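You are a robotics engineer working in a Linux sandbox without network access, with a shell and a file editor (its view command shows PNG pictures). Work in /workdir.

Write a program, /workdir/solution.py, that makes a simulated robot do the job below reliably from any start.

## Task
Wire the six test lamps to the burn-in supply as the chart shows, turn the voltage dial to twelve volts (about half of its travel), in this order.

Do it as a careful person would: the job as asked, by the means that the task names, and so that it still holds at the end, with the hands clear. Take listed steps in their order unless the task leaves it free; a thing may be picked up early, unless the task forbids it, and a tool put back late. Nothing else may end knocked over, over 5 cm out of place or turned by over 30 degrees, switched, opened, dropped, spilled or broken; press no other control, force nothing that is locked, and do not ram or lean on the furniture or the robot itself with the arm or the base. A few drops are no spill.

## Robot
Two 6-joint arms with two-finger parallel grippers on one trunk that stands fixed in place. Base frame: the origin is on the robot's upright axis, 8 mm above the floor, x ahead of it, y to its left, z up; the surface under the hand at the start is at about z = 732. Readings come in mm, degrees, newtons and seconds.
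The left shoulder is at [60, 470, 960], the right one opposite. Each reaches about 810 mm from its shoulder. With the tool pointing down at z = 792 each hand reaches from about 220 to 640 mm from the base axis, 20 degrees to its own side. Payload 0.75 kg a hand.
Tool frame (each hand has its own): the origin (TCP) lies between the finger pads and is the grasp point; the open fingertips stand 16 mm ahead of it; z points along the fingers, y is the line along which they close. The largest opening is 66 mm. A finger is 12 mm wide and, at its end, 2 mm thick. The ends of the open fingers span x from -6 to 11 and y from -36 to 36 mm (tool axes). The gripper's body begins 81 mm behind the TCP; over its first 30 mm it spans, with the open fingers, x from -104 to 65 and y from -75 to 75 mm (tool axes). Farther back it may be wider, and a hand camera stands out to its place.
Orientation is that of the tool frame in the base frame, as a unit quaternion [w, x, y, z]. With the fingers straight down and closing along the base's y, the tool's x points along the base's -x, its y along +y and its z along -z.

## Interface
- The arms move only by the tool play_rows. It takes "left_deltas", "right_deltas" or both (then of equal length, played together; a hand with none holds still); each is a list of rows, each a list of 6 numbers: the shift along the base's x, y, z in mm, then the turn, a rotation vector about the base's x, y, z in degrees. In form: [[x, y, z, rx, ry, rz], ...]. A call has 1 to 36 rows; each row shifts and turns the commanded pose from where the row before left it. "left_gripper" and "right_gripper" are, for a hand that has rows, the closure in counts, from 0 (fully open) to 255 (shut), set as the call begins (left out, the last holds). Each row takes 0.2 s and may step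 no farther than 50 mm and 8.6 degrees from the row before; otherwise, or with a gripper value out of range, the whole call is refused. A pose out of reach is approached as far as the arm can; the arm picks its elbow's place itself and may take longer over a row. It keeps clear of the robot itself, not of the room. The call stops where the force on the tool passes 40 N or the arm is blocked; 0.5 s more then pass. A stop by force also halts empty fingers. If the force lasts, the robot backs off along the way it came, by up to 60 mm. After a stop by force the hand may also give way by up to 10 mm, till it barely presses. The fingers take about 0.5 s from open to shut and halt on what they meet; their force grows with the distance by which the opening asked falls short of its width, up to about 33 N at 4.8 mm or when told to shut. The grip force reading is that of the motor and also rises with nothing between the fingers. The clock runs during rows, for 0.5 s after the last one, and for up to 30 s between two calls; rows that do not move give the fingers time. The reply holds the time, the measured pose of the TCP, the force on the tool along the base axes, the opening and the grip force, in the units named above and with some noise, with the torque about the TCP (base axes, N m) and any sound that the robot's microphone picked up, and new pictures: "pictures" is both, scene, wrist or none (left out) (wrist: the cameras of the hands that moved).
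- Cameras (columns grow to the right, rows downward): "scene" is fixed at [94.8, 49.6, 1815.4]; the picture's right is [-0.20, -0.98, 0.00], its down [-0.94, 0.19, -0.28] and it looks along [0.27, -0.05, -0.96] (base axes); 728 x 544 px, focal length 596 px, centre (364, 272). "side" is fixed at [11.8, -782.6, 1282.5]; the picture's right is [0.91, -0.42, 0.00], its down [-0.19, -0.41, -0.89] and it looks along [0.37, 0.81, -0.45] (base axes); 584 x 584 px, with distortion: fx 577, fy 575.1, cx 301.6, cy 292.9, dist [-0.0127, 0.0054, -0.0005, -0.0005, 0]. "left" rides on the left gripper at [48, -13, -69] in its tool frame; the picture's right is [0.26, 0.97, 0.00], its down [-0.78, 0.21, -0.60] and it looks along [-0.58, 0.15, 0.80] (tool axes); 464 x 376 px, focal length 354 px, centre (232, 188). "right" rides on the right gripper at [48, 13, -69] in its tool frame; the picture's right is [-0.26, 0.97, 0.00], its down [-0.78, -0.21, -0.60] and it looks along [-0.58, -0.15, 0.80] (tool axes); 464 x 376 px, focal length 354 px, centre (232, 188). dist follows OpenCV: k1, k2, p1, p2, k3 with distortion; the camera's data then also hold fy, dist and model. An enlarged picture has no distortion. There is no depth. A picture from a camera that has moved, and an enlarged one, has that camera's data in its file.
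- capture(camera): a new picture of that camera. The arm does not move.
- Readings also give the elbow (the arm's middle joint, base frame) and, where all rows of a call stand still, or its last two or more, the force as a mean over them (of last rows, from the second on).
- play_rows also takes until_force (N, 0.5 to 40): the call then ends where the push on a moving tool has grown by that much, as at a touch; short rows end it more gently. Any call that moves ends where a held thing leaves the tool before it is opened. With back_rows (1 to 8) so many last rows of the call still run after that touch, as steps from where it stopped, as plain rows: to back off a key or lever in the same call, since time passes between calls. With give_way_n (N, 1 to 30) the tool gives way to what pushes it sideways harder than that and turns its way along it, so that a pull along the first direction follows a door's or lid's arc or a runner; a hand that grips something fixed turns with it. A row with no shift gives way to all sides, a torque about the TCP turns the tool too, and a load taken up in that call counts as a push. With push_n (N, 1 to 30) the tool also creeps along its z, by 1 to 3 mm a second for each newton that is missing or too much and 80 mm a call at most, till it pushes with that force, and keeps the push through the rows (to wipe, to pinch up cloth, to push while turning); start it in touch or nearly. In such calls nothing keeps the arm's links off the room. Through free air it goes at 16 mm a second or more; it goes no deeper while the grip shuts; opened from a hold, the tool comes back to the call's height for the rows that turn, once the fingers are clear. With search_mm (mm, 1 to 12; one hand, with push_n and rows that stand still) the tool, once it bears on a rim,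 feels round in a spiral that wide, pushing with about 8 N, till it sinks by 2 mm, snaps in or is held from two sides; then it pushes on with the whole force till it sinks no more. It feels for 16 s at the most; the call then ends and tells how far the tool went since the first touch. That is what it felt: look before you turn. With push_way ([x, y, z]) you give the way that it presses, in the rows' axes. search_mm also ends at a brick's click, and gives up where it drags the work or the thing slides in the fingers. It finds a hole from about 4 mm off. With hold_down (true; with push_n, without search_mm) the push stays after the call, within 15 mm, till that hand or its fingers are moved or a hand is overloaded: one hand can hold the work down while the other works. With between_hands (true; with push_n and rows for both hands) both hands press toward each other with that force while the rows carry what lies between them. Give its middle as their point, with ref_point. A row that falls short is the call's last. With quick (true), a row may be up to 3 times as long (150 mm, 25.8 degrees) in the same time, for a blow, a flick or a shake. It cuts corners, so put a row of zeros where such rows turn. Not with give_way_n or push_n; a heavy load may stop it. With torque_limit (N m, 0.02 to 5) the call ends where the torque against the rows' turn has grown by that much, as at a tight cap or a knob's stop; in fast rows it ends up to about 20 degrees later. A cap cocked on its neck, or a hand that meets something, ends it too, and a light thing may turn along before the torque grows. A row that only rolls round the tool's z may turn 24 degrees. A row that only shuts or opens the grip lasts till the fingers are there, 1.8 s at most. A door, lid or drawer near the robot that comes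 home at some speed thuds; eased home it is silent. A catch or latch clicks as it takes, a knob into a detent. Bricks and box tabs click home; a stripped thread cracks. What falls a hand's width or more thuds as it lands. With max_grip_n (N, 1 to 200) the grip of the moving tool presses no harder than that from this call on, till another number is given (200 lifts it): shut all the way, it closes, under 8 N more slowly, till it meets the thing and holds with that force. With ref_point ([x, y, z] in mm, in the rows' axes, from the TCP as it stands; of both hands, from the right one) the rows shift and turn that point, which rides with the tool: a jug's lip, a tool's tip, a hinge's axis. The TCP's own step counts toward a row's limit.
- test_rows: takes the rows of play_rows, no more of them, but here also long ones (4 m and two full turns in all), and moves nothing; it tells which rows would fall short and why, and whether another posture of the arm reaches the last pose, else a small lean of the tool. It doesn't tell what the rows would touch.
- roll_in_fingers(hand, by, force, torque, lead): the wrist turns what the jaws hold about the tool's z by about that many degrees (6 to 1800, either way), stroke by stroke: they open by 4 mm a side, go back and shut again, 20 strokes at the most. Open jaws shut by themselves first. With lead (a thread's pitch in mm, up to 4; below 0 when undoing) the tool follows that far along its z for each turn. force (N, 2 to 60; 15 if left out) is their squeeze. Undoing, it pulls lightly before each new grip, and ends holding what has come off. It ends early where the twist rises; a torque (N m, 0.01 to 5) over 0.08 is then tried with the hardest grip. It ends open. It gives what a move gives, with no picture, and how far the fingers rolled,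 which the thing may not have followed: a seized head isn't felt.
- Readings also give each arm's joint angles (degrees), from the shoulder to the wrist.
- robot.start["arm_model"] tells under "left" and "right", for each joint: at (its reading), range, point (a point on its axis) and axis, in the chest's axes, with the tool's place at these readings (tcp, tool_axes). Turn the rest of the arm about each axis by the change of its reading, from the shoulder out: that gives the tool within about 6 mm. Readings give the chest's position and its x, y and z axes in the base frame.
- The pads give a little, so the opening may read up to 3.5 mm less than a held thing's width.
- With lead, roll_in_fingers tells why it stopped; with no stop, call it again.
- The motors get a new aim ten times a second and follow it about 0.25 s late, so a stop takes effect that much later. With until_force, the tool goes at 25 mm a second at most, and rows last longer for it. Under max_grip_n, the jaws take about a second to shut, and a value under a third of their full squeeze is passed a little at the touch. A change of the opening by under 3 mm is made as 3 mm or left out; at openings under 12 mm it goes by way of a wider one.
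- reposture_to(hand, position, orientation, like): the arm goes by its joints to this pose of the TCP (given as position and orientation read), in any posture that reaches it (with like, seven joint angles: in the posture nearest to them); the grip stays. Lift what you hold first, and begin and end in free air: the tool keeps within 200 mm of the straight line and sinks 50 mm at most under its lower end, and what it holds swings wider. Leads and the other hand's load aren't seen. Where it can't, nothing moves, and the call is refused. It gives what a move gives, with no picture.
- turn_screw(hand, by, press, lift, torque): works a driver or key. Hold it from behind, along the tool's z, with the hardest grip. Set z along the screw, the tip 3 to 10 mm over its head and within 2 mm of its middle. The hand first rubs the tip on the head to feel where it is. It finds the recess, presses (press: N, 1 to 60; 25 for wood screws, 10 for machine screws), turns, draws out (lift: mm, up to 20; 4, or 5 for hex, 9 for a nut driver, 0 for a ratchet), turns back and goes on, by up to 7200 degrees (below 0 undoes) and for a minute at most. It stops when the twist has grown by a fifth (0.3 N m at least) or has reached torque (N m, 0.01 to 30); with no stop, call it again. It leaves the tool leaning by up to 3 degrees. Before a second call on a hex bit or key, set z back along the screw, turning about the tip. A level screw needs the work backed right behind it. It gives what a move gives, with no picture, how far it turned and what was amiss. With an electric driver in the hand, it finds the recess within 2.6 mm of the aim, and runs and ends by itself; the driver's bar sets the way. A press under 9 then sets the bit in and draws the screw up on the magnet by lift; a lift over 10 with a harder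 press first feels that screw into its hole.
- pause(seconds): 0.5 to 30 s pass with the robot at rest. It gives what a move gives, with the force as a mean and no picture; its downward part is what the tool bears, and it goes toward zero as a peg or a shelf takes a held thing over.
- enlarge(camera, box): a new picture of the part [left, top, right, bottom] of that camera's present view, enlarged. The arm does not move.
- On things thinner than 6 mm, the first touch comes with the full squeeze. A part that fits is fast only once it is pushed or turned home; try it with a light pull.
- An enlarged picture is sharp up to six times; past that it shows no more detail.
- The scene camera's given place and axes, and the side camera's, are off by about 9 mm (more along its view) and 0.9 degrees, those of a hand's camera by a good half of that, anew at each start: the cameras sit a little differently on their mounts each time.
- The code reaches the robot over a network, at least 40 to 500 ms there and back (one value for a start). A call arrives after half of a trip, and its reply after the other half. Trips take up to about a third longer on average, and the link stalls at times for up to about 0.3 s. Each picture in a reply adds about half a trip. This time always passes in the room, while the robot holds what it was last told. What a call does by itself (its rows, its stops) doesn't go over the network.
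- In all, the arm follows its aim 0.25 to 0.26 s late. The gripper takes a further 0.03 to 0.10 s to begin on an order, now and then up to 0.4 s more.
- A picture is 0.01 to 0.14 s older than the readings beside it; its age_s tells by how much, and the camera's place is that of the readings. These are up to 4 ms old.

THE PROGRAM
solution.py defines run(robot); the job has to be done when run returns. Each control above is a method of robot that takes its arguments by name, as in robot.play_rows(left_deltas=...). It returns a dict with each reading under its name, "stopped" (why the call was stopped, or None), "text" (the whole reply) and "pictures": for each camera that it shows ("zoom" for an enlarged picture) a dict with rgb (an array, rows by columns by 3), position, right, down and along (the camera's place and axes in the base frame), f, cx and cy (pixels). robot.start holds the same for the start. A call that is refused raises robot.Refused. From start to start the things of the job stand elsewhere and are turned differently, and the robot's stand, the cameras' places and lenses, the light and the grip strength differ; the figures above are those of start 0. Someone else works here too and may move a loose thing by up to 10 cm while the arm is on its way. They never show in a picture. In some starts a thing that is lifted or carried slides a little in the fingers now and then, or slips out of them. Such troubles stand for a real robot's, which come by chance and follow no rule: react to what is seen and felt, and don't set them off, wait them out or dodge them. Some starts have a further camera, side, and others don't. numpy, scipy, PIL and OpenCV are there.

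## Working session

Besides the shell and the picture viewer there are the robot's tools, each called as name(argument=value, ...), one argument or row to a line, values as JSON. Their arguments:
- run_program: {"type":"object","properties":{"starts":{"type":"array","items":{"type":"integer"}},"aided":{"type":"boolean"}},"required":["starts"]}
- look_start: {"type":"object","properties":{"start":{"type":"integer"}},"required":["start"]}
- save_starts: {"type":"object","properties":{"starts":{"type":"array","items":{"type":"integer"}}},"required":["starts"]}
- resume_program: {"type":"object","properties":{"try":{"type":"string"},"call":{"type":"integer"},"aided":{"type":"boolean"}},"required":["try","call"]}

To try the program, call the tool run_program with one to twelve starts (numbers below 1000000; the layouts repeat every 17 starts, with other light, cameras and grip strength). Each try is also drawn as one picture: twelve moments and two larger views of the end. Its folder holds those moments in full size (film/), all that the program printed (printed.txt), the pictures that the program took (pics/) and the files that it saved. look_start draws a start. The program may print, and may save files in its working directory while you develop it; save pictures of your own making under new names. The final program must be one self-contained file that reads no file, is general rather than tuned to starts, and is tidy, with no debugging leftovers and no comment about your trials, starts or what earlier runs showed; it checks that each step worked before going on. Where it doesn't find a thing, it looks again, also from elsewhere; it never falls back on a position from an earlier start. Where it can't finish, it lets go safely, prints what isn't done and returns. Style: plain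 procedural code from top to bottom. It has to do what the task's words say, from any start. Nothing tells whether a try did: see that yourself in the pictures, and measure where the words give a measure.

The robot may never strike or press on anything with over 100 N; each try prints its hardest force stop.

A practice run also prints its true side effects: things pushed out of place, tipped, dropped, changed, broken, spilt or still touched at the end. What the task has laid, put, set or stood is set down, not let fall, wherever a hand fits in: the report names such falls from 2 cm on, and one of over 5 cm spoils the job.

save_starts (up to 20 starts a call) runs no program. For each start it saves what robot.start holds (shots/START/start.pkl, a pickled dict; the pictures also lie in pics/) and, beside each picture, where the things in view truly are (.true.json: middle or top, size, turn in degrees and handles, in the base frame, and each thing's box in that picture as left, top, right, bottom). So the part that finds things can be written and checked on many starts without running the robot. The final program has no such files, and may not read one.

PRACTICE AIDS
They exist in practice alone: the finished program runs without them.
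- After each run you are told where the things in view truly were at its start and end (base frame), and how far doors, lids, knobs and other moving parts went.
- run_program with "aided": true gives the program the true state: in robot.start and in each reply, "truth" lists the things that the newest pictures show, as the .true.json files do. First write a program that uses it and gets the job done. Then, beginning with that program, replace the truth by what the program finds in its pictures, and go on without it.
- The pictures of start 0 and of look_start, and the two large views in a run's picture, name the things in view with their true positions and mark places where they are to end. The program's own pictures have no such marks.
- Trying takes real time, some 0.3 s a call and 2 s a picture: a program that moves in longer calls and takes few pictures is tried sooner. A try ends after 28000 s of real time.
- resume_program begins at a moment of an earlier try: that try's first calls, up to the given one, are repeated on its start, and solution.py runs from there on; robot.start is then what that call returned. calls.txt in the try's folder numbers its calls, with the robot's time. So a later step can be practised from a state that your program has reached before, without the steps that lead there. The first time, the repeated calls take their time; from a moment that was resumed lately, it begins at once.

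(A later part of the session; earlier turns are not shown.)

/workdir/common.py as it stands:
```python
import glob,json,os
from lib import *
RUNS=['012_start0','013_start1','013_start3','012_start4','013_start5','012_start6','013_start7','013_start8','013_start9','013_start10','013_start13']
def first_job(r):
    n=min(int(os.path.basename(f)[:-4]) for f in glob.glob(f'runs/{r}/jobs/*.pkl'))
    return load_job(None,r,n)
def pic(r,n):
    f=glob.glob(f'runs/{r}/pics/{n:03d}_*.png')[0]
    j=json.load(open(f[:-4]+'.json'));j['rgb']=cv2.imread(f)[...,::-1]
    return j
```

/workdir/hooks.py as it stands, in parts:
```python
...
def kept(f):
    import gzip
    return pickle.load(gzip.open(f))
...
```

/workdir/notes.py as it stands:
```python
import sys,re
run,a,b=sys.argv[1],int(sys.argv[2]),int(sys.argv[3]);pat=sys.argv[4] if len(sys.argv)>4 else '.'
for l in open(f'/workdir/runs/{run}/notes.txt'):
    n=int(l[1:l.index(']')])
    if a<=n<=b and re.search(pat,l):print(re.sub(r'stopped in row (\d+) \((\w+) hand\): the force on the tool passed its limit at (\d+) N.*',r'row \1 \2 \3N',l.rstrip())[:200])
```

run_program(
  starts=[2,11,12,14,15,16,10,13],
)

```text
start 2: the program ran to its end; ended at 89 s after 48 calls; force stops 0; side effects: none; picture: runs/014_start2/film.png
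truly, at the start (base frame, mm): red lead middle [349.0, 79.0, 745.0]; red plug middle [365.0, 324.0, 748.0], turned 167.0 degrees; red plug middle [316.0, -167.0, 748.0], turned 71.0 degrees; yellow lead middle [236.0, 13.0, 744.0]; yellow plug middle [237.0, 265.0, 748.0], turned -63.0 degrees; yellow plug middle [235.0, -239.0, 748.0], turned -57.0 degrees; blue lead middle [412.0, -45.0, 744.0]; blue plug middle [426.0, 206.0, 748.0], turned -78.0 degrees; blue plug middle [397.0, -297.0, 748.0], turned -78.0 degrees; white lead middle [346.0, -123.0, 745.0]; white plug middle [310.0, 122.0, 748.0], turned -73.0 degrees; white plug middle [343.0, -374.0, 748.0], turned 84.0 degrees; green lead middle [359.0, 26.0, 744.0]; green plug middle [321.0, 271.0, 748.0], turned -43.0 degrees; green plug middle [378.0, -223.0, 748.0], turned -85.0 degrees; black lead middle [301.0, -10.0, 744.0]
truly, at the end (base frame, mm): red lead middle [349.0, 79.0, 745.0]; red plug middle [365.0, 324.0, 748.0], turned 167.0 degrees; red plug middle [316.0, -167.0, 748.0], turned 71.0 degrees; yellow lead middle [236.0, 13.0, 744.0]; yellow plug middle [237.0, 265.0, 748.0], turned -63.0 degrees; yellow plug middle [235.0, -239.0, 748.0], turned -57.0 degrees; blue lead middle [412.0, -45.0, 744.0]; blue plug middle [426.0, 206.0, 748.0], turned -78.0 degrees; blue plug middle [397.0, -297.0, 748.0], turned -78.0 degrees; white lead middle [346.0, -123.0, 745.0]; white plug middle [310.0, 122.0, 748.0], turned -73.0 degrees; white plug middle [343.0, -374.0, 748.0], turned 84.0 degrees; green lead middle [359.0, 26.0, 744.0]; green plug middle [321.0, 271.0, 748.0], turned -43.0 degrees; green plug middle [378.0, -223.0, 748.0], turned -85.0 degrees; black lead middle [301.0, -10.0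, 744.0]
0 True

start 11: the program ran to its end; ended at 87 s after 48 calls; force stops 0; side effects: none; picture: runs/014_start11/film.png
truly, at the start (base frame, mm): red lead middle [339.0, 63.0, 734.0]; red plug middle [357.0, 314.0, 737.0], turned 91.0 degrees; red plug middle [354.0, -185.0, 737.0], turned -75.0 degrees; yellow lead middle [305.0, -116.0, 733.0]; yellow plug middle [292.0, 136.0, 737.0], turned -56.0 degrees; yellow plug middle [322.0, -367.0, 737.0], turned 0.0 degrees; blue lead middle [451.0, -39.0, 733.0]; blue plug middle [474.0, 211.0, 737.0], turned -79.0 degrees; blue plug middle [427.0, -290.0, 737.0], turned -81.0 degrees; white lead middle [284.0, -52.0, 734.0]; white plug middle [330.0, 192.0, 737.0], turned 85.0 degrees; white plug middle [261.0, -297.0, 737.0], turned -92.0 degrees; green lead middle [413.0, 13.0, 733.0]; green plug middle [440.0, 264.0, 737.0], turned -90.0 degrees; green plug middle [385.0, -237.0, 737.0], turned -57.0 degrees; black lead middle [344.0, -9.0, 734.0]
truly, at the end (base frame, mm): red lead middle [339.0, 63.0, 734.0]; red plug middle [357.0, 314.0, 737.0], turned 91.0 degrees; red plug middle [354.0, -185.0, 737.0], turned -75.0 degrees; yellow lead middle [305.0, -116.0, 733.0]; yellow plug middle [292.0, 136.0, 737.0], turned -56.0 degrees; yellow plug middle [322.0, -367.0, 737.0], turned 0.0 degrees; blue lead middle [451.0, -39.0, 733.0]; blue plug middle [474.0, 211.0, 737.0], turned -79.0 degrees; blue plug middle [427.0, -290.0, 737.0], turned -81.0 degrees; white lead middle [284.0, -52.0, 734.0]; white plug middle [330.0, 192.0, 737.0], turned 85.0 degrees; white plug middle [261.0, -297.0, 737.0], turned -92.0 degrees; green lead middle [413.0, 13.0, 733.0]; green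 plug middle [440.0, 264.0, 737.0], turned -90.0 degrees; green plug middle [385.0, -237.0, 737.0], turned -57.0 degrees; black lead middle [344.0, -9.0, 734.0]
0 True

start 12: the program ran to its end; ended at 70 s after 49 calls; force stops 0; side effects: none; picture: runs/014_start12/film.png
truly, at the start (base frame, mm): red lead middle [424.0, 152.0, 749.0]; red plug middle [364.0, 395.0, 752.0], turned -174.0 degrees; red plug middle [494.0, -87.0, 754.0], turned 20.0 degrees; yellow lead middle [311.0, -5.0, 749.0]; yellow plug middle [301.0, 247.0, 752.0], turned -61.0 degrees; yellow plug middle [321.0, -256.0, 752.0], turned -54.0 degrees; blue lead middle [472.0, -59.0, 749.0]; blue plug middle [446.0, 188.0, 752.0], turned 119.0 degrees; blue plug middle [472.0, -308.0, 752.0], turned 165.0 degrees; white lead middle [398.0, -79.0, 750.0]; white plug middle [393.0, 160.0, 752.0], turned -130.0 degrees; white plug middle [380.0, -323.0, 752.0], turned -114.0 degrees; green lead middle [476.0, 10.0, 750.0]; green plug middle [475.0, 261.0, 752.0], turned 39.0 degrees; green plug middle [481.0, -240.0, 752.0], turned -89.0 degrees; black lead middle [380.0, 40.0, 749.0]
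truly, at the end (base frame, mm): red lead middle [424.0, 152.0, 749.0]; red plug middle [364.0, 395.0, 752.0], turned -174.0 degrees; red plug middle [494.0, -87.0, 754.0], turned 20.0 degrees; yellow lead middle [311.0, -5.0, 749.0]; yellow plug middle [301.0, 247.0, 752.0], turned -61.0 degrees; yellow plug middle [321.0, -256.0, 752.0], turned -54.0 degrees; blue lead middle [472.0, -59.0, 749.0]; blue plug middle [446.0, 188.0, 752.0], turned 119.0 degrees; blue plug middle [472.0, -308.0, 752.0], turned 165.0 degrees; white lead middle [398.0, -79.0, 750.0]; white plug middle [393.0, 160.0, 752.0], turned -130.0 degrees; white plug middle [380.0, -323.0, 752.0], turned -114.0 degrees; green lead middle [476.0, 10.0, 750.0]; green plug middle [475.0, 261.0, 752.0], turned 39.0 degrees; green plug middle [481.0, -240.0, 752.0], turned -89.0 degrees; black lead middle [380.0, 40.0, 749.0]
0 True

start 14: the program ran to its end; ended at 78 s after 47 calls; force stops 0; side effects: none; picture: runs/014_start14/film.png
truly, at the start (base frame, mm): red lead middle [359.0, 158.0, 743.0]; red plug middle [341.0, 409.0, 747.0], turned -101.0 degrees; red plug middle [377.0, -93.0, 747.0], turned -44.0 degrees; yellow lead middle [318.0, -23.0, 744.0]; yellow plug middle [275.0, 223.0, 747.0], turned 19.0 degrees; yellow plug middle [346.0, -272.0, 747.0], turned -128.0 degrees; blue lead middle [416.0, 42.0, 743.0]; blue plug middle [428.0, 288.0, 747.0], turned -114.0 degrees; blue plug middle [402.0, -206.0, 747.0], turned -64.0 degrees; white lead middle [299.0, 9.0, 743.0]; white plug middle [304.0, 253.0, 747.0], turned -118.0 degrees; white plug middle [291.0, -239.0, 747.0], turned -49.0 degrees; green lead middle [416.0, 110.0, 744.0]; green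 plug middle [380.0, 359.0, 747.0], turned -170.0 degrees; green plug middle [462.0, -137.0, 747.0], turned 46.0 degrees; black lead middle [330.0, 92.0, 743.0]
truly, at the end (base frame, mm): red lead middle [359.0, 158.0, 743.0]; red plug middle [341.0, 409.0, 747.0], turned -101.0 degrees; red plug middle [377.0, -93.0, 747.0], turned -44.0 degrees; yellow lead middle [318.0, -23.0, 744.0]; yellow plug middle [275.0, 223.0, 747.0], turned 19.0 degrees; yellow plug middle [346.0, -272.0, 747.0], turned -128.0 degrees; blue lead middle [416.0, 42.0, 743.0]; blue plug middle [428.0, 288.0, 747.0], turned -114.0 degrees; blue plug middle [402.0, -206.0, 747.0], turned -64.0 degrees; white lead middle [299.0, 9.0, 743.0]; white plug middle [304.0, 253.0, 747.0], turned -118.0 degrees; white plug middle [291.0, -239.0, 747.0], turned -49.0 degrees; green lead middle [416.0, 110.0, 744.0]; green plug middle [380.0, 359.0, 747.0], turned -170.0 degrees; green plug middle [462.0, -137.0, 747.0], turned 46.0 degrees; black lead middle [330.0, 92.0, 743.0]
0 True

start 15: the program ran to its end; ended at 73 s after 48 calls; force stops 0; side effects: none; picture: runs/014_start15/film.png
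truly, at the start (base frame, mm): red lead middle [343.0, 60.0, 741.0]; red plug middle [343.0, 312.0, 743.0], turned -81.0 degrees; red plug middle [338.0, -191.0, 743.0], turned -68.0 degrees; yellow lead middle [258.0, -86.0, 740.0]; yellow plug middle [276.0, 165.0, 743.0], turned -67.0 degrees; yellow plug middle [240.0, -337.0, 743.0], turned -61.0 degrees; blue lead middle [427.0, -18.0, 740.0]; blue plug middle [444.0, 233.0, 743.0], turned -76.0 degrees; blue plug middle [410.0, -269.0, 743.0], turned -77.0 degrees; white lead middle [294.0, -175.0, 740.0]; white plug middle [308.0, 76.0, 743.0], turned -89.0 degrees; white plug middle [279.0, -426.0, 743.0], turned -56.0 degrees; green lead middle [406.0, 70.0, 740.0]; green plug middle [437.0, 320.0, 743.0], turned -95.0 degrees; green plug middle [375.0, -180.0, 743.0], turned -53.0 degrees; black lead middle [332.0, -97.0, 740.0]
truly, at the end (base frame, mm): red lead middle [343.0, 60.0, 741.0]; red plug middle [343.0, 312.0, 743.0], turned -81.0 degrees; red plug middle [338.0, -191.0, 743.0], turned -68.0 degrees; yellow lead middle [258.0, -86.0, 740.0]; yellow plug middle [276.0, 165.0, 743.0], turned -67.0 degrees; yellow plug middle [240.0, -337.0, 743.0], turned -61.0 degrees; blue lead middle [427.0, -18.0, 740.0]; blue plug middle [444.0, 233.0, 743.0], turned -76.0 degrees; blue plug middle [410.0, -269.0, 743.0], turned -77.0 degrees; white lead middle [294.0, -175.0, 740.0]; white plug middle [308.0, 76.0, 743.0], turned -89.0 degrees; white plug middle [279.0, -426.0, 743.0], turned -56.0 degrees; green lead middle [406.0, 70.0, 740.0]; green plug middle [437.0, 320.0, 743.0], turned -95.0 degrees; green plug middle [375.0, -180.0, 743.0], turned -53.0 degrees; black lead middle [332.0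, -97.0, 740.0]
0 True

start 16: the program ran to its end; ended at 74 s after 47 calls; force stops 0; side effects: none; picture: runs/014_start16/film.png
truly, at the start (base frame, mm): red lead middle [412.0, 70.0, 735.0]; red plug middle [405.0, 313.0, 738.0], turned -132.0 degrees; red plug middle [419.0, -174.0, 738.0], turned -101.0 degrees; yellow lead middle [371.0, -91.0, 734.0]; yellow plug middle [315.0, 152.0, 738.0], turned 81.0 degrees; yellow plug middle [411.0, -338.0, 738.0], turned -65.0 degrees; blue lead middle [473.0, 59.0, 734.0]; blue plug middle [464.0, 311.0, 738.0], turned -71.0 degrees; blue plug middle [482.0, -193.0, 738.0], turned -73.0 degrees; white lead middle [335.0, -9.0, 735.0]; white plug middle [330.0, 242.0, 738.0], turned 12.0 degrees; white plug middle [346.0, -259.0, 738.0], turned -106.0 degrees; green lead middle [441.0, 69.0, 734.0]; green plug middle [432.0, 320.0, 738.0], turned -81.0 degrees; green plug middle [449.0, -183.0, 738.0], turned -47.0 degrees; black lead middle [416.0, -24.0, 734.0]
truly, at the end (base frame, mm): red lead middle [412.0, 70.0, 735.0]; red plug middle [405.0, 313.0, 738.0], turned -132.0 degrees; red plug middle [419.0, -174.0, 738.0], turned -101.0 degrees; yellow lead middle [371.0, -91.0, 734.0]; yellow plug middle [315.0, 152.0, 738.0], turned 81.0 degrees; yellow plug middle [411.0, -338.0, 738.0], turned -65.0 degrees; blue lead middle [473.0, 59.0, 734.0]; blue plug middle [464.0, 311.0, 738.0], turned -71.0 degrees; blue plug middle [482.0, -193.0, 738.0], turned -73.0 degrees; white lead middle [335.0, -9.0, 735.0]; white plug middle [330.0, 242.0, 738.0], turned 12.0 degrees; white plug middle [346.0, -259.0, 738.0], turned -106.0 degrees; green lead middle [441.0, 69.0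, 734.0]; green plug middle [432.0, 320.0, 738.0], turned -81.0 degrees; green plug middle [449.0, -183.0, 738.0], turned -47.0 degrees; black lead middle [416.0, -24.0, 734.0]
0 True

start 10: the program ran to its end; ended at 84 s after 47 calls; force stops 0; side effects: none; picture: runs/014_start10/film.png
truly, at the start (base frame, mm): red lead middle [436.0, 204.0, 749.0]; red plug middle [480.0, 451.0, 753.0], turned -101.0 degrees; red plug middle [393.0, -43.0, 753.0], turned -77.0 degrees; yellow lead middle [317.0, -48.0, 750.0]; yellow plug middle [288.0, 202.0, 753.0], turned 6.0 degrees; yellow plug middle [350.0, -296.0, 753.0], turned -100.0 degrees; blue lead middle [447.0, 60.0, 749.0]; blue plug middle [472.0, 311.0, 753.0], turned -175.0 degrees; blue plug middle [423.0, -190.0, 753.0], turned -82.0 degrees; white lead middle [337.0, 163.0, 750.0]; white plug middle [352.0, 414.0, 753.0], turned 84.0 degrees; white plug middle [339.0, -88.0, 753.0], turned -81.0 degrees; green lead middle [448.0, 170.0, 750.0]; green plug middle [434.0, 414.0, 753.0], turned -19.0 degrees; green plug middle [411.0, -60.0, 753.0], turned -133.0 degrees; black lead middle [331.0, 45.0, 749.0]
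truly, at the end (base frame, mm): red lead middle [436.0, 204.0, 749.0]; red plug middle [480.0, 451.0, 753.0], turned -101.0 degrees; red plug middle [393.0, -43.0, 753.0], turned -77.0 degrees; yellow lead middle [317.0, -48.0, 750.0]; yellow plug middle [288.0, 202.0, 753.0], turned 6.0 degrees; yellow plug middle [350.0, -296.0, 753.0], turned -100.0 degrees; blue lead middle [447.0, 60.0, 749.0]; blue plug middle [472.0, 311.0, 753.0], turned -175.0 degrees; blue plug middle [423.0, -190.0, 753.0], turned -82.0 degrees; white lead middle [337.0, 163.0, 750.0]; white plug middle [352.0, 414.0, 753.0], turned 84.0 degrees; white plug middle [339.0, -88.0, 753.0], turned -81.0 degrees; green lead middle [448.0, 170.0, 750.0]; green plug middle [434.0, 414.0, 753.0], turned -19.0 degrees; green plug middle [411.0, -60.0, 753.0], turned -133.0 degrees; black lead middle [331.0, 45.0, 749.0]
0 True

start 13: the program ran to its end; ended at 78 s after 48 calls; force stops 0; side effects: none; picture: runs/014_start13/film.png
truly, at the start (base frame, mm): red lead middle [449.0, 172.0, 736.0]; red plug middle [426.0, 422.0, 740.0], turned -176.0 degrees; red plug middle [460.0, -78.0, 740.0], turned -84.0 degrees; yellow lead middle [354.0, 31.0, 736.0]; yellow plug middle [347.0, 283.0, 740.0], turned -62.0 degrees; yellow plug middle [360.0, -220.0, 740.0], turned -55.0 degrees; blue lead middle [534.0, 49.0, 736.0]; blue plug middle [518.0, 300.0, 740.0], turned 87.0 degrees; blue plug middle [552.0, -202.0, 740.0], turned 111.0 degrees; white lead middle [423.0, -120.0, 736.0]; white plug middle [403.0, 131.0, 740.0], turned -80.0 degrees; white plug middle [443.0, -371.0, 740.0], turned -46.0 degrees; green lead middle [494.0, -30.0, 736.0]; green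 plug middle [492.0, 221.0, 740.0], turned -80.0 degrees; green plug middle [496.0, -282.0, 740.0], turned 77.0 degrees; black lead middle [458.0, 48.0, 737.0]
truly, at the end (base frame, mm): red lead middle [449.0, 172.0, 736.0]; red plug middle [426.0, 422.0, 740.0], turned -176.0 degrees; red plug middle [460.0, -78.0, 740.0], turned -84.0 degrees; yellow lead middle [354.0, 31.0, 736.0]; yellow plug middle [347.0, 283.0, 740.0], turned -62.0 degrees; yellow plug middle [360.0, -220.0, 740.0], turned -55.0 degrees; blue lead middle [534.0, 49.0, 736.0]; blue plug middle [518.0, 300.0, 740.0], turned 87.0 degrees; blue plug middle [552.0, -202.0, 740.0], turned 111.0 degrees; white lead middle [423.0, -120.0, 736.0]; white plug middle [403.0, 131.0, 740.0], turned -80.0 degrees; white plug middle [443.0, -371.0, 740.0], turned -46.0 degrees; green lead middle [494.0, -30.0, 736.0]; green plug middle [492.0, 221.0, 740.0], turned -80.0 degrees; green plug middle [496.0, -282.0, 740.0], turned 77.0 degrees; black lead middle [458.0, 48.0, 737.0]
0 True
```

```bash
cd /workdir && for s in 2 11 12 14 15 16 10 13; do echo == $s; python notes.py 014_start$s 20 99 'dial|bar|turned|rig'; done; python - <<'E'
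from common import *
ims=[]
for s in (2,11,12,14,15,16):
    im=cv2.imread(glob.glob(f'runs/014_start{s}/drawn/*plan.png')[0]); cv2.putText(im,str(s),(5,20),0,.7,(255,255,255),2); ims.append(im)
cv2.imwrite('v/l1.png',np.vstack(ims))
ims=[kept(f)['view'].rgb[::-1,::-1,::-1] for s in (2,11,12,14,15,16) for f in sorted(glob.glob(f'runs/014_start{s}/kept/*chart*'))]
cv2.imwrite('v/c.png',np.vstack([np.hstack(ims[i:i+4]) for i in (0,4,8)]))
E
sed -i "s/^RUNS=.*/RUNS=['012_start0','013_start1','014_start2','013_start3','012_start4','013_start5','012_start6','013_start7','013_start8','013_start9','013_start10','014_start11','014_start12','013_start13','014_start14','014_start15','014_start16']/" common.py
```

```text
== 2
[20] cal right 159 159 [-2.4 0.9 -1.8 -0.2 -1. 0.1]
[21] off right [ 1.6 0.6 -0.4] [-0.8 -0. -0.5] [-0.2 0.1 0.5]
[23] cal right 87 87 [-2.1 2.2 -3.5 -0.1 -1. -0.7]
[24] off right [1.8 3.5 2.4] [-1.2 0.9 -1.3] [ 2.1 0.4 -2.9]
[29] off right [0.5 0.3 3.5] [ 0.1 -0.5 -0.1] [ 1.2 -0.9 1.3]
[31] dial [-2.9 1.6 60.5] 91.38
[32] off right [ -3.4 -3.1 -11.4] [-0.1 0.6 1.2] [ -2.5 7. -10.2]
[33] rig right 15 15 [ 0. 1.4 -0.2] [8. 1.4 7.9]
[34] off right [0.2 0.8 1.1] [ 0. -0.1 -0.1] [0.1 0.2 0.4]
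[35] off right [0.3 0.4 0.5] [ 0. -0.2 0.2] [-0. 0.3 0.5]
[36] bar 10.90 [ 1. -0.1 0.2 0.1 -0.4 0.1]
[37] off right [ 1.3 -1.1 0.2] [ 0.2 0.4 -0.7] [-0. -0. 0.]
[38] off right [ 1.3 -1.2 0.2] [ 0. -0. 0.] [-0.2 0. 0.1]
[38] turned 10.90 [ 1.6 -1.3 0.3 -0.7 -0.2 -0.1] [-3.5 -5.7 2. ] click
[41] off right [ 1.3 1.9 -1. ] [ 0. 0.8 -1.2] [ 1.5 -2.6 4. ]
[42] off right [1.4 2. 9.7] [-1.1 0.2 -2. ] [ 4.4 -0.5 -1.2]
[44] dial [-2.3 0.3 0. ] 92.14
[47] off right [-2.5 0.2 -8.2] [0.5 0.3 1.1] [-1.8 2.7 -2.9]
== 11
[20] cal right 154 154 [-1.8 0.1 0.2 -0. -0.6 0.2]
[21] off right [ 2. -0.9 -0.5] [-0.8 -0.1 -0.2] [-0.1 0.1 0.6]
[23] cal right 85 85 [-0.3 -2.6 -5.6 0.2 -1.8 0.8]
[24] off right [2.9 5.4 3. ] [-1.2 1.3 -1.9] [ 2.5 0.1 -2.6]
[29] off right [-0.8 0.2 5. ] [-0.1 -0.4 -0.6] [ 1.2 -1.3 1.9]
[31] dial [ 1.4 0.9 60. ] 119.93
[32] off right [ -3.1 -3.7 -14.4] [-0.1 0.6 1.5] [-1.7 5. -7.7]
[33] rig right 3 3 [-0. 0.9 -0.2] [8. 2. 7.9]
[34] off right [-0.5 0.2 -3.3] [ 0. -0. 0.7] [0.1 0.2 0.7]
[35] off right [-0.1 0.3 4.7] [ 0. -0.5 -0. ] [-0. 0.3 0.2]
[36] off right [ 0.4 -1. -0.1] [-0.1 0.1 -0.2] [-0. 0. 0.9]
[37] bar 11.00 [-0.2 -0.7 -0.4 0.2 0. 0.1]
[38] off right [-0.1 -0.6 -0.6] [ 0.5 1.4 -2.6] [ 0.1 0.3 -0.5]
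[38] turned 11.30 [ 0.1 -1.2 -0.3 -2. -0.2 -0.2] [-15.2 -14.8 1.7] click
[41] off right [2.5 2.5 0.6] [ 0.1 0.4 -0.7] [ 1.6 -2.5 4.1]
[42] off right [ 2.2 0.6 10.7] [-1.2 -0.2 -1.9] [ 4.4 -0.7 -1.1]
[44] dial [ 1. -0.2 -1.5] 117.92
[47] off right [ 0.2 2.3 -9.1] [0.3 1.1 0. ] [-1.6 3.3 -4. ]
== 12
[20] cal right 139 139 [ 2. 0.4 -0.1 -0.2 0.7 -0.5]
[21] off right [-0.9 -2.8 -4.2] [-0.4 0.2 0.3] [-0.2 0.1 0.6]
[23] cal right 76 77 [-4.3 -0.4 -7.1 -0.3 -2. 0. ]
[24] off right [3.8 5.7 8.2] [-1.3 1. -2.6] [ 3.7 0.4 -3.1]
[29] off right [ 0.8 -0.4 2.8] [-0.2 -0.5 -0.1] [ 1.3 -1. 2.6]
[31] dial [ 1.1 1.3 59.5] 115.19
[32] off right [ -3.4 -2.2 -13.9] [-0.2 0.2 2.2] [-1.3 5.9 -9.4]
[33] rig right 0 0 [0. 0. 0.] [8. 8. 8.]
[34] off right [-2.3 -1.7 -3.7] [ 0.1 0.2 -0. ] [0.2 0.6 0. ]
[35] off right [1. 1.5 2.4] [ 0. -0.1 -0.1] [-0. 0.2 0.5]
[36] off right [-1.2 -0.9 -2.3] [-0. -0. 0.4] [-0. 0. 0.3]
[37] off right [0.5 0.1 0.1] [ 0. 0.1 -0.3] [ 0. 0. -0.4]
[38] bar 10.90 [ 1.2 -0.3 0.6 -0. -0.2 0.2]
[39] off right [0.3 0.9 0.3] [ 0.4 1.1 -2. ] [0.8 0.2 0.2]
[39] turned 11.00 [ 0.2 0.4 0.2 -1.1 -0.2 -0.9] [ -7.1 -11. 0.9] click
[42] off right [ 1.3 2.5 -0.9] [ 0.2 0.7 -1. ] [ 1.5 -2.6 4.2]
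[43] off right [ 1.7 0.9 14.8] [-0.9 -0.4 -2.4] [ 4.3 -0.6 -1.3]
[45] dial [ 2. 0.2 -1.5] 116.10
[48] off right [ 0.3 2.6 -10.7] [ 0.2 1.1 -0. ] [-1.6 5.7 -8.1]
== 14
[20] cal right 123 123 [-0.3 0.1 0.2 0. -0.4 -0.1]
[21] off right [ 2.1 1.1 -1.4] [-0.6 0.3 -0.8] [-0.1 0. 0.8]
[23] cal right 91 92 [-0.9 -1.9 -5.7 0. -2. 0.5]
[24] off right [3.1 3.3 9.1] [-1.2 0.2 -2. ] [ 3.3 -0.2 -2.4]
[29] off right [-1.2 0.9 2. ] [-0. 0.2 -0.5] [ 1.2 -0.2 2. ]
[31] dial [-3.9 1.5 60. ] 89.61
[33] rig left 0 0 [0. 0. 0.] [8. 8. 8.]
[36] bar 14.70 [ 1.3 1.2 0.3 0. -0.4 -0. ]
[37] turned 14.50 [ 0.8 0.4 0.5 -0.6 1.8 0.2] [ 21. -17.9 -0.5] click
[41] off right [-0.8 -0.3 -1. ] [ 0.4 -0. 0.2] [ 0. -0.1 0.5]
[43] dial [-3.3 0.4 0.5] 90.98
[46] off right [ 0.8 3.9 -14.9] [ 0.2 1.6 -0.1] [ -1.4 8.6 -14.6]
== 15
[20] cal right 173 174 [-0.7 0.1 -0.9 -0.2 -0.7 0.1]
[21] off right [ 0.4 -0.4 -0.5] [-0.6 -0.1 -0.4] [-0.2 0.2 0.5]
[23] cal right 90 91 [-1.6 -4.1 -7.7 0.2 -2.3 0.9]
[24] off right [2.9 3.8 2.8] [-1.1 0.8 -1.4] [ 2.3 0.3 -3. ]
[29] off right [ 0.2 -0.5 3.1] [-0.5 -0.4 -0.2] [ 1.1 -0.8 1.4]
[31] dial [ 1. 1.1 61. ] 89.79
[32] off right [ -2.3 -3.7 -11.8] [-0.3 0.4 1.6] [-2.6 6.5 -9.3]
[33] rig right 14 14 [-0. 1.4 -0.2] [8. 1.4 7.9]
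[34] off right [-0.6 0.8 -1.4] [ 0.1 0.2 -0.1] [0.1 0.3 0.1]
[35] off right [-0.2 1. 2.2] [ 0.1 -0.4 0.3] [-0. 0.3 0.5]
[36] off right [-0.8 0.7 -0.1] [ 0.1 0.1 -0.2] [-0.1 0. 0.4]
[37] bar 10.90 [ 0.2 -0.7 -0.9 0.2 -0.3 -0.4]
[38] off right [ 0.3 -0.9 -1. ] [ 0.1 0.8 -1.4] [-0. -0. 0.]
[38] turned 10.90 [ 0.3 -1.3 -0.8 -1.1 0.4 0.1] [-1.6 -2.2 0.5] click
[41] off right [1.6 2.6 3.4] [ 0.1 0.4 -1.4] [ 1.6 -2.4 3.7]
[42] off right [2. 2.6 7.2] [-1.3 -0.1 -1.2] [ 4.7 -0.4 -1.5]
[44] dial [ 1.4 -0.1 0. ] 89.47
[47] off right [-1.1 -0.4 -6.6] [0.3 0.6 0.3] [-2. 2.9 -3. ]
== 16
[20] cal right 140 140 [-0.2 -0.4 -0.9 -0.2 0.1 -0.2]
[21] off right [ 0.6 0.3 -2.9] [-0.5 0.4 -0.7] [-0.2 0. 0.6]
[23] cal right 74 74 [-1.3 -1.1 -5.5 -0. -1.6 0.3]
[24] off right [2. 3.8 6.4] [-1. 0.7 -1.9] [ 3.6 0.3 -3. ]
[29] off right [ 0. -0.4 4. ] [-0.2 -0.3 -0.4] [ 1. -0.7 1.9]
[31] dial [ 1.2 1.2 59.5] 118.73
[32] off right [ -4.5 -3.6 -14.4] [-0.1 -0.1 2.7] [-1.4 5.7 -9. ]
[33] rig right 0 0 [0. 0. 0.] [8. 8. 8.]
[34] off right [ 0.3 0.3 -0.1] [0. 0. 0.] [ 0.1 1. -0.8]
[35] off right [0.6 0.2 0.4] [ 0. 0. -0.1] [-0. 0.3 0.4]
[36] bar 11.00 [ 1.3 -0.4 0. -0.1 -0.3 0.2]
[37] off right [ 1.6 0.1 -0.2] [ 0.2 1.4 -2.7] [0.8 0.3 0. ]
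[37] turned 11.00 [ 1.7 -0.3 -0.1 -1.2 0.1 -0.7] [-15.4 -17.9 2.3] click
[40] off right [ 0.6 2.8 -0.3] [ 0.2 0.6 -1. ] [ 1.6 -2.5 4.1]
[41] off right [ 1.5 -0.4 14.5] [-1.1 -0.3 -2.5] [ 3.9 -0.5 -1.3]
[43] dial [ 2.3 0. -0.5] 117.26
[46] off right [ 0.2 4. -11.9] [ 0.5 1.4 -0.2] [-1.5 5.2 -7.3]
== 10
[20] cal right 131 131 [-0.8 -0.3 -1.7 -0.5 -0.8 0.1]
[21] off right [-1.9 -1.2 -3.8] [-0.4 0.1 0.2] [-0. 0. 0.8]
[23] cal right 78 78 [-1. -2.5 -7.6 -0. -2.1 0.6]
[24] off right [ 5.2 4.3 12.1] [-1.8 0.3 -2.6] [ 3.3 -0.3 -2.2]
[29] off right [-0.6 1.1 1.9] [ 0. 0.2 -0.5] [ 1.8 -0.3 2.6]
[31] dial [-4.2 1.6 59.5] 89.66
[32] off right [ -2.3 -2.4 -17.1] [-0.1 0.5 1.8] [ -1.2 6. -10.5]
[33] rig right 0 0 [0. 0. 0.] [8. 8. 8.]
[34] off right [ 0.4 0.7 -7.2] [-0. 0.9 -0.5] [ 0.1 -0.7 2.2]
[35] off right [-0.7 -0.3 -0.1] [ 0. -0.5 1.1] [ 0. -0.3 1.4]
[36] bar 10.90 [-0.4 -1.6 0.1 -0. 0. -0.1]
[37] off right [-0.7 -0.7 -0.2] [ 0.4 0.9 -1.4] [ 1.2 1.5 -1.3]
[37] turned 10.90 [-0.5 -1.2 0.3 -1.3 -0.7 -0.7] [ -9.1 -17.2 -0. ] click
[40] off right [1.7 4.5 4.4] [ 0.2 0.8 -2.1] [ 1.8 -1.8 3.1]
[41] off right [ 2.2 1.4 15.7] [-1.3 0.1 -3. ] [ 2.8 -1.4 -0.2]
[43] dial [-3.5 0.1 0. ] 90.43
[46] off right [ 0.9 2.3 -10.9] [0.2 1. 0.2] [ -1.2 7.6 -12.5]
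== 13
[20] cal right 139 139 [-1.3 -0. -0.5 -0.1 -0.4 0. ]
[21] off right [ 1. -2.5 -3. ] [-0.7 0.2 -0.4] [-0.1 -0. 0.9]
[23] cal right 74 74 [-0.3 -5.2 -3.5 0.4 -1.3 1.7]
[24] off right [3.9 4.2 7.2] [-1.4 0.6 -2. ] [ 4.7 0.5 -3.2]
[29] off right [-0.1 -1.2 3.6] [-0.1 -0.7 0. ] [ 1.4 -0.6 2. ]
[31] dial [ 1.3 1.5 60. ] 116.59
[32] off right [ -4.6 -1. -15.8] [0. 0.8 1.2] [-1.2 5.1 -8.1]
[33] rig right 62 62 [-0.4 1.1 -0.4] [2.1 7.2 4.4]
[34] off right [ 0. -0.7 0.1] [ 0. -0.1 -0.1] [-0.1 0.8 -0.4]
[35] off right [0.7 0.9 0.9] [ 0. 0.1 -0.4] [-0. 0.5 0.1]
[36] bar 12.60 [ 0.8 0.8 0.9 0.2 0. -0.1]
[37] off right [ 1.3 -0. 2.1] [ 0.2 1. -2.2] [ 0.9 2.3 -3.6]
[38] off right [ 1.6 -0.5 2.1] [-0. 0.1 -0.1] [-0.2 -1.1 2.3]
[38] turned 12.60 [ 1.5 -0.7 2.2 -0.8 -0.7 0.3] [12.7 15.9 -2.6] click
[41] off right [ 0.4 3. -3.7] [ 0.1 0.9 -1.2] [ 1.6 -2.3 4.1]
[42] off right [ 0.7 0.7 16.7] [-0.5 -0.4 -2.8] [ 2.8 -0.8 -1.2]
[44] dial [2.1 0.4 0.5] 119.01
[47] off right [ 2.6 2.8 -12.1] [ 0.1 2. -1.5] [ -1.5 10.5 -17.8]
```

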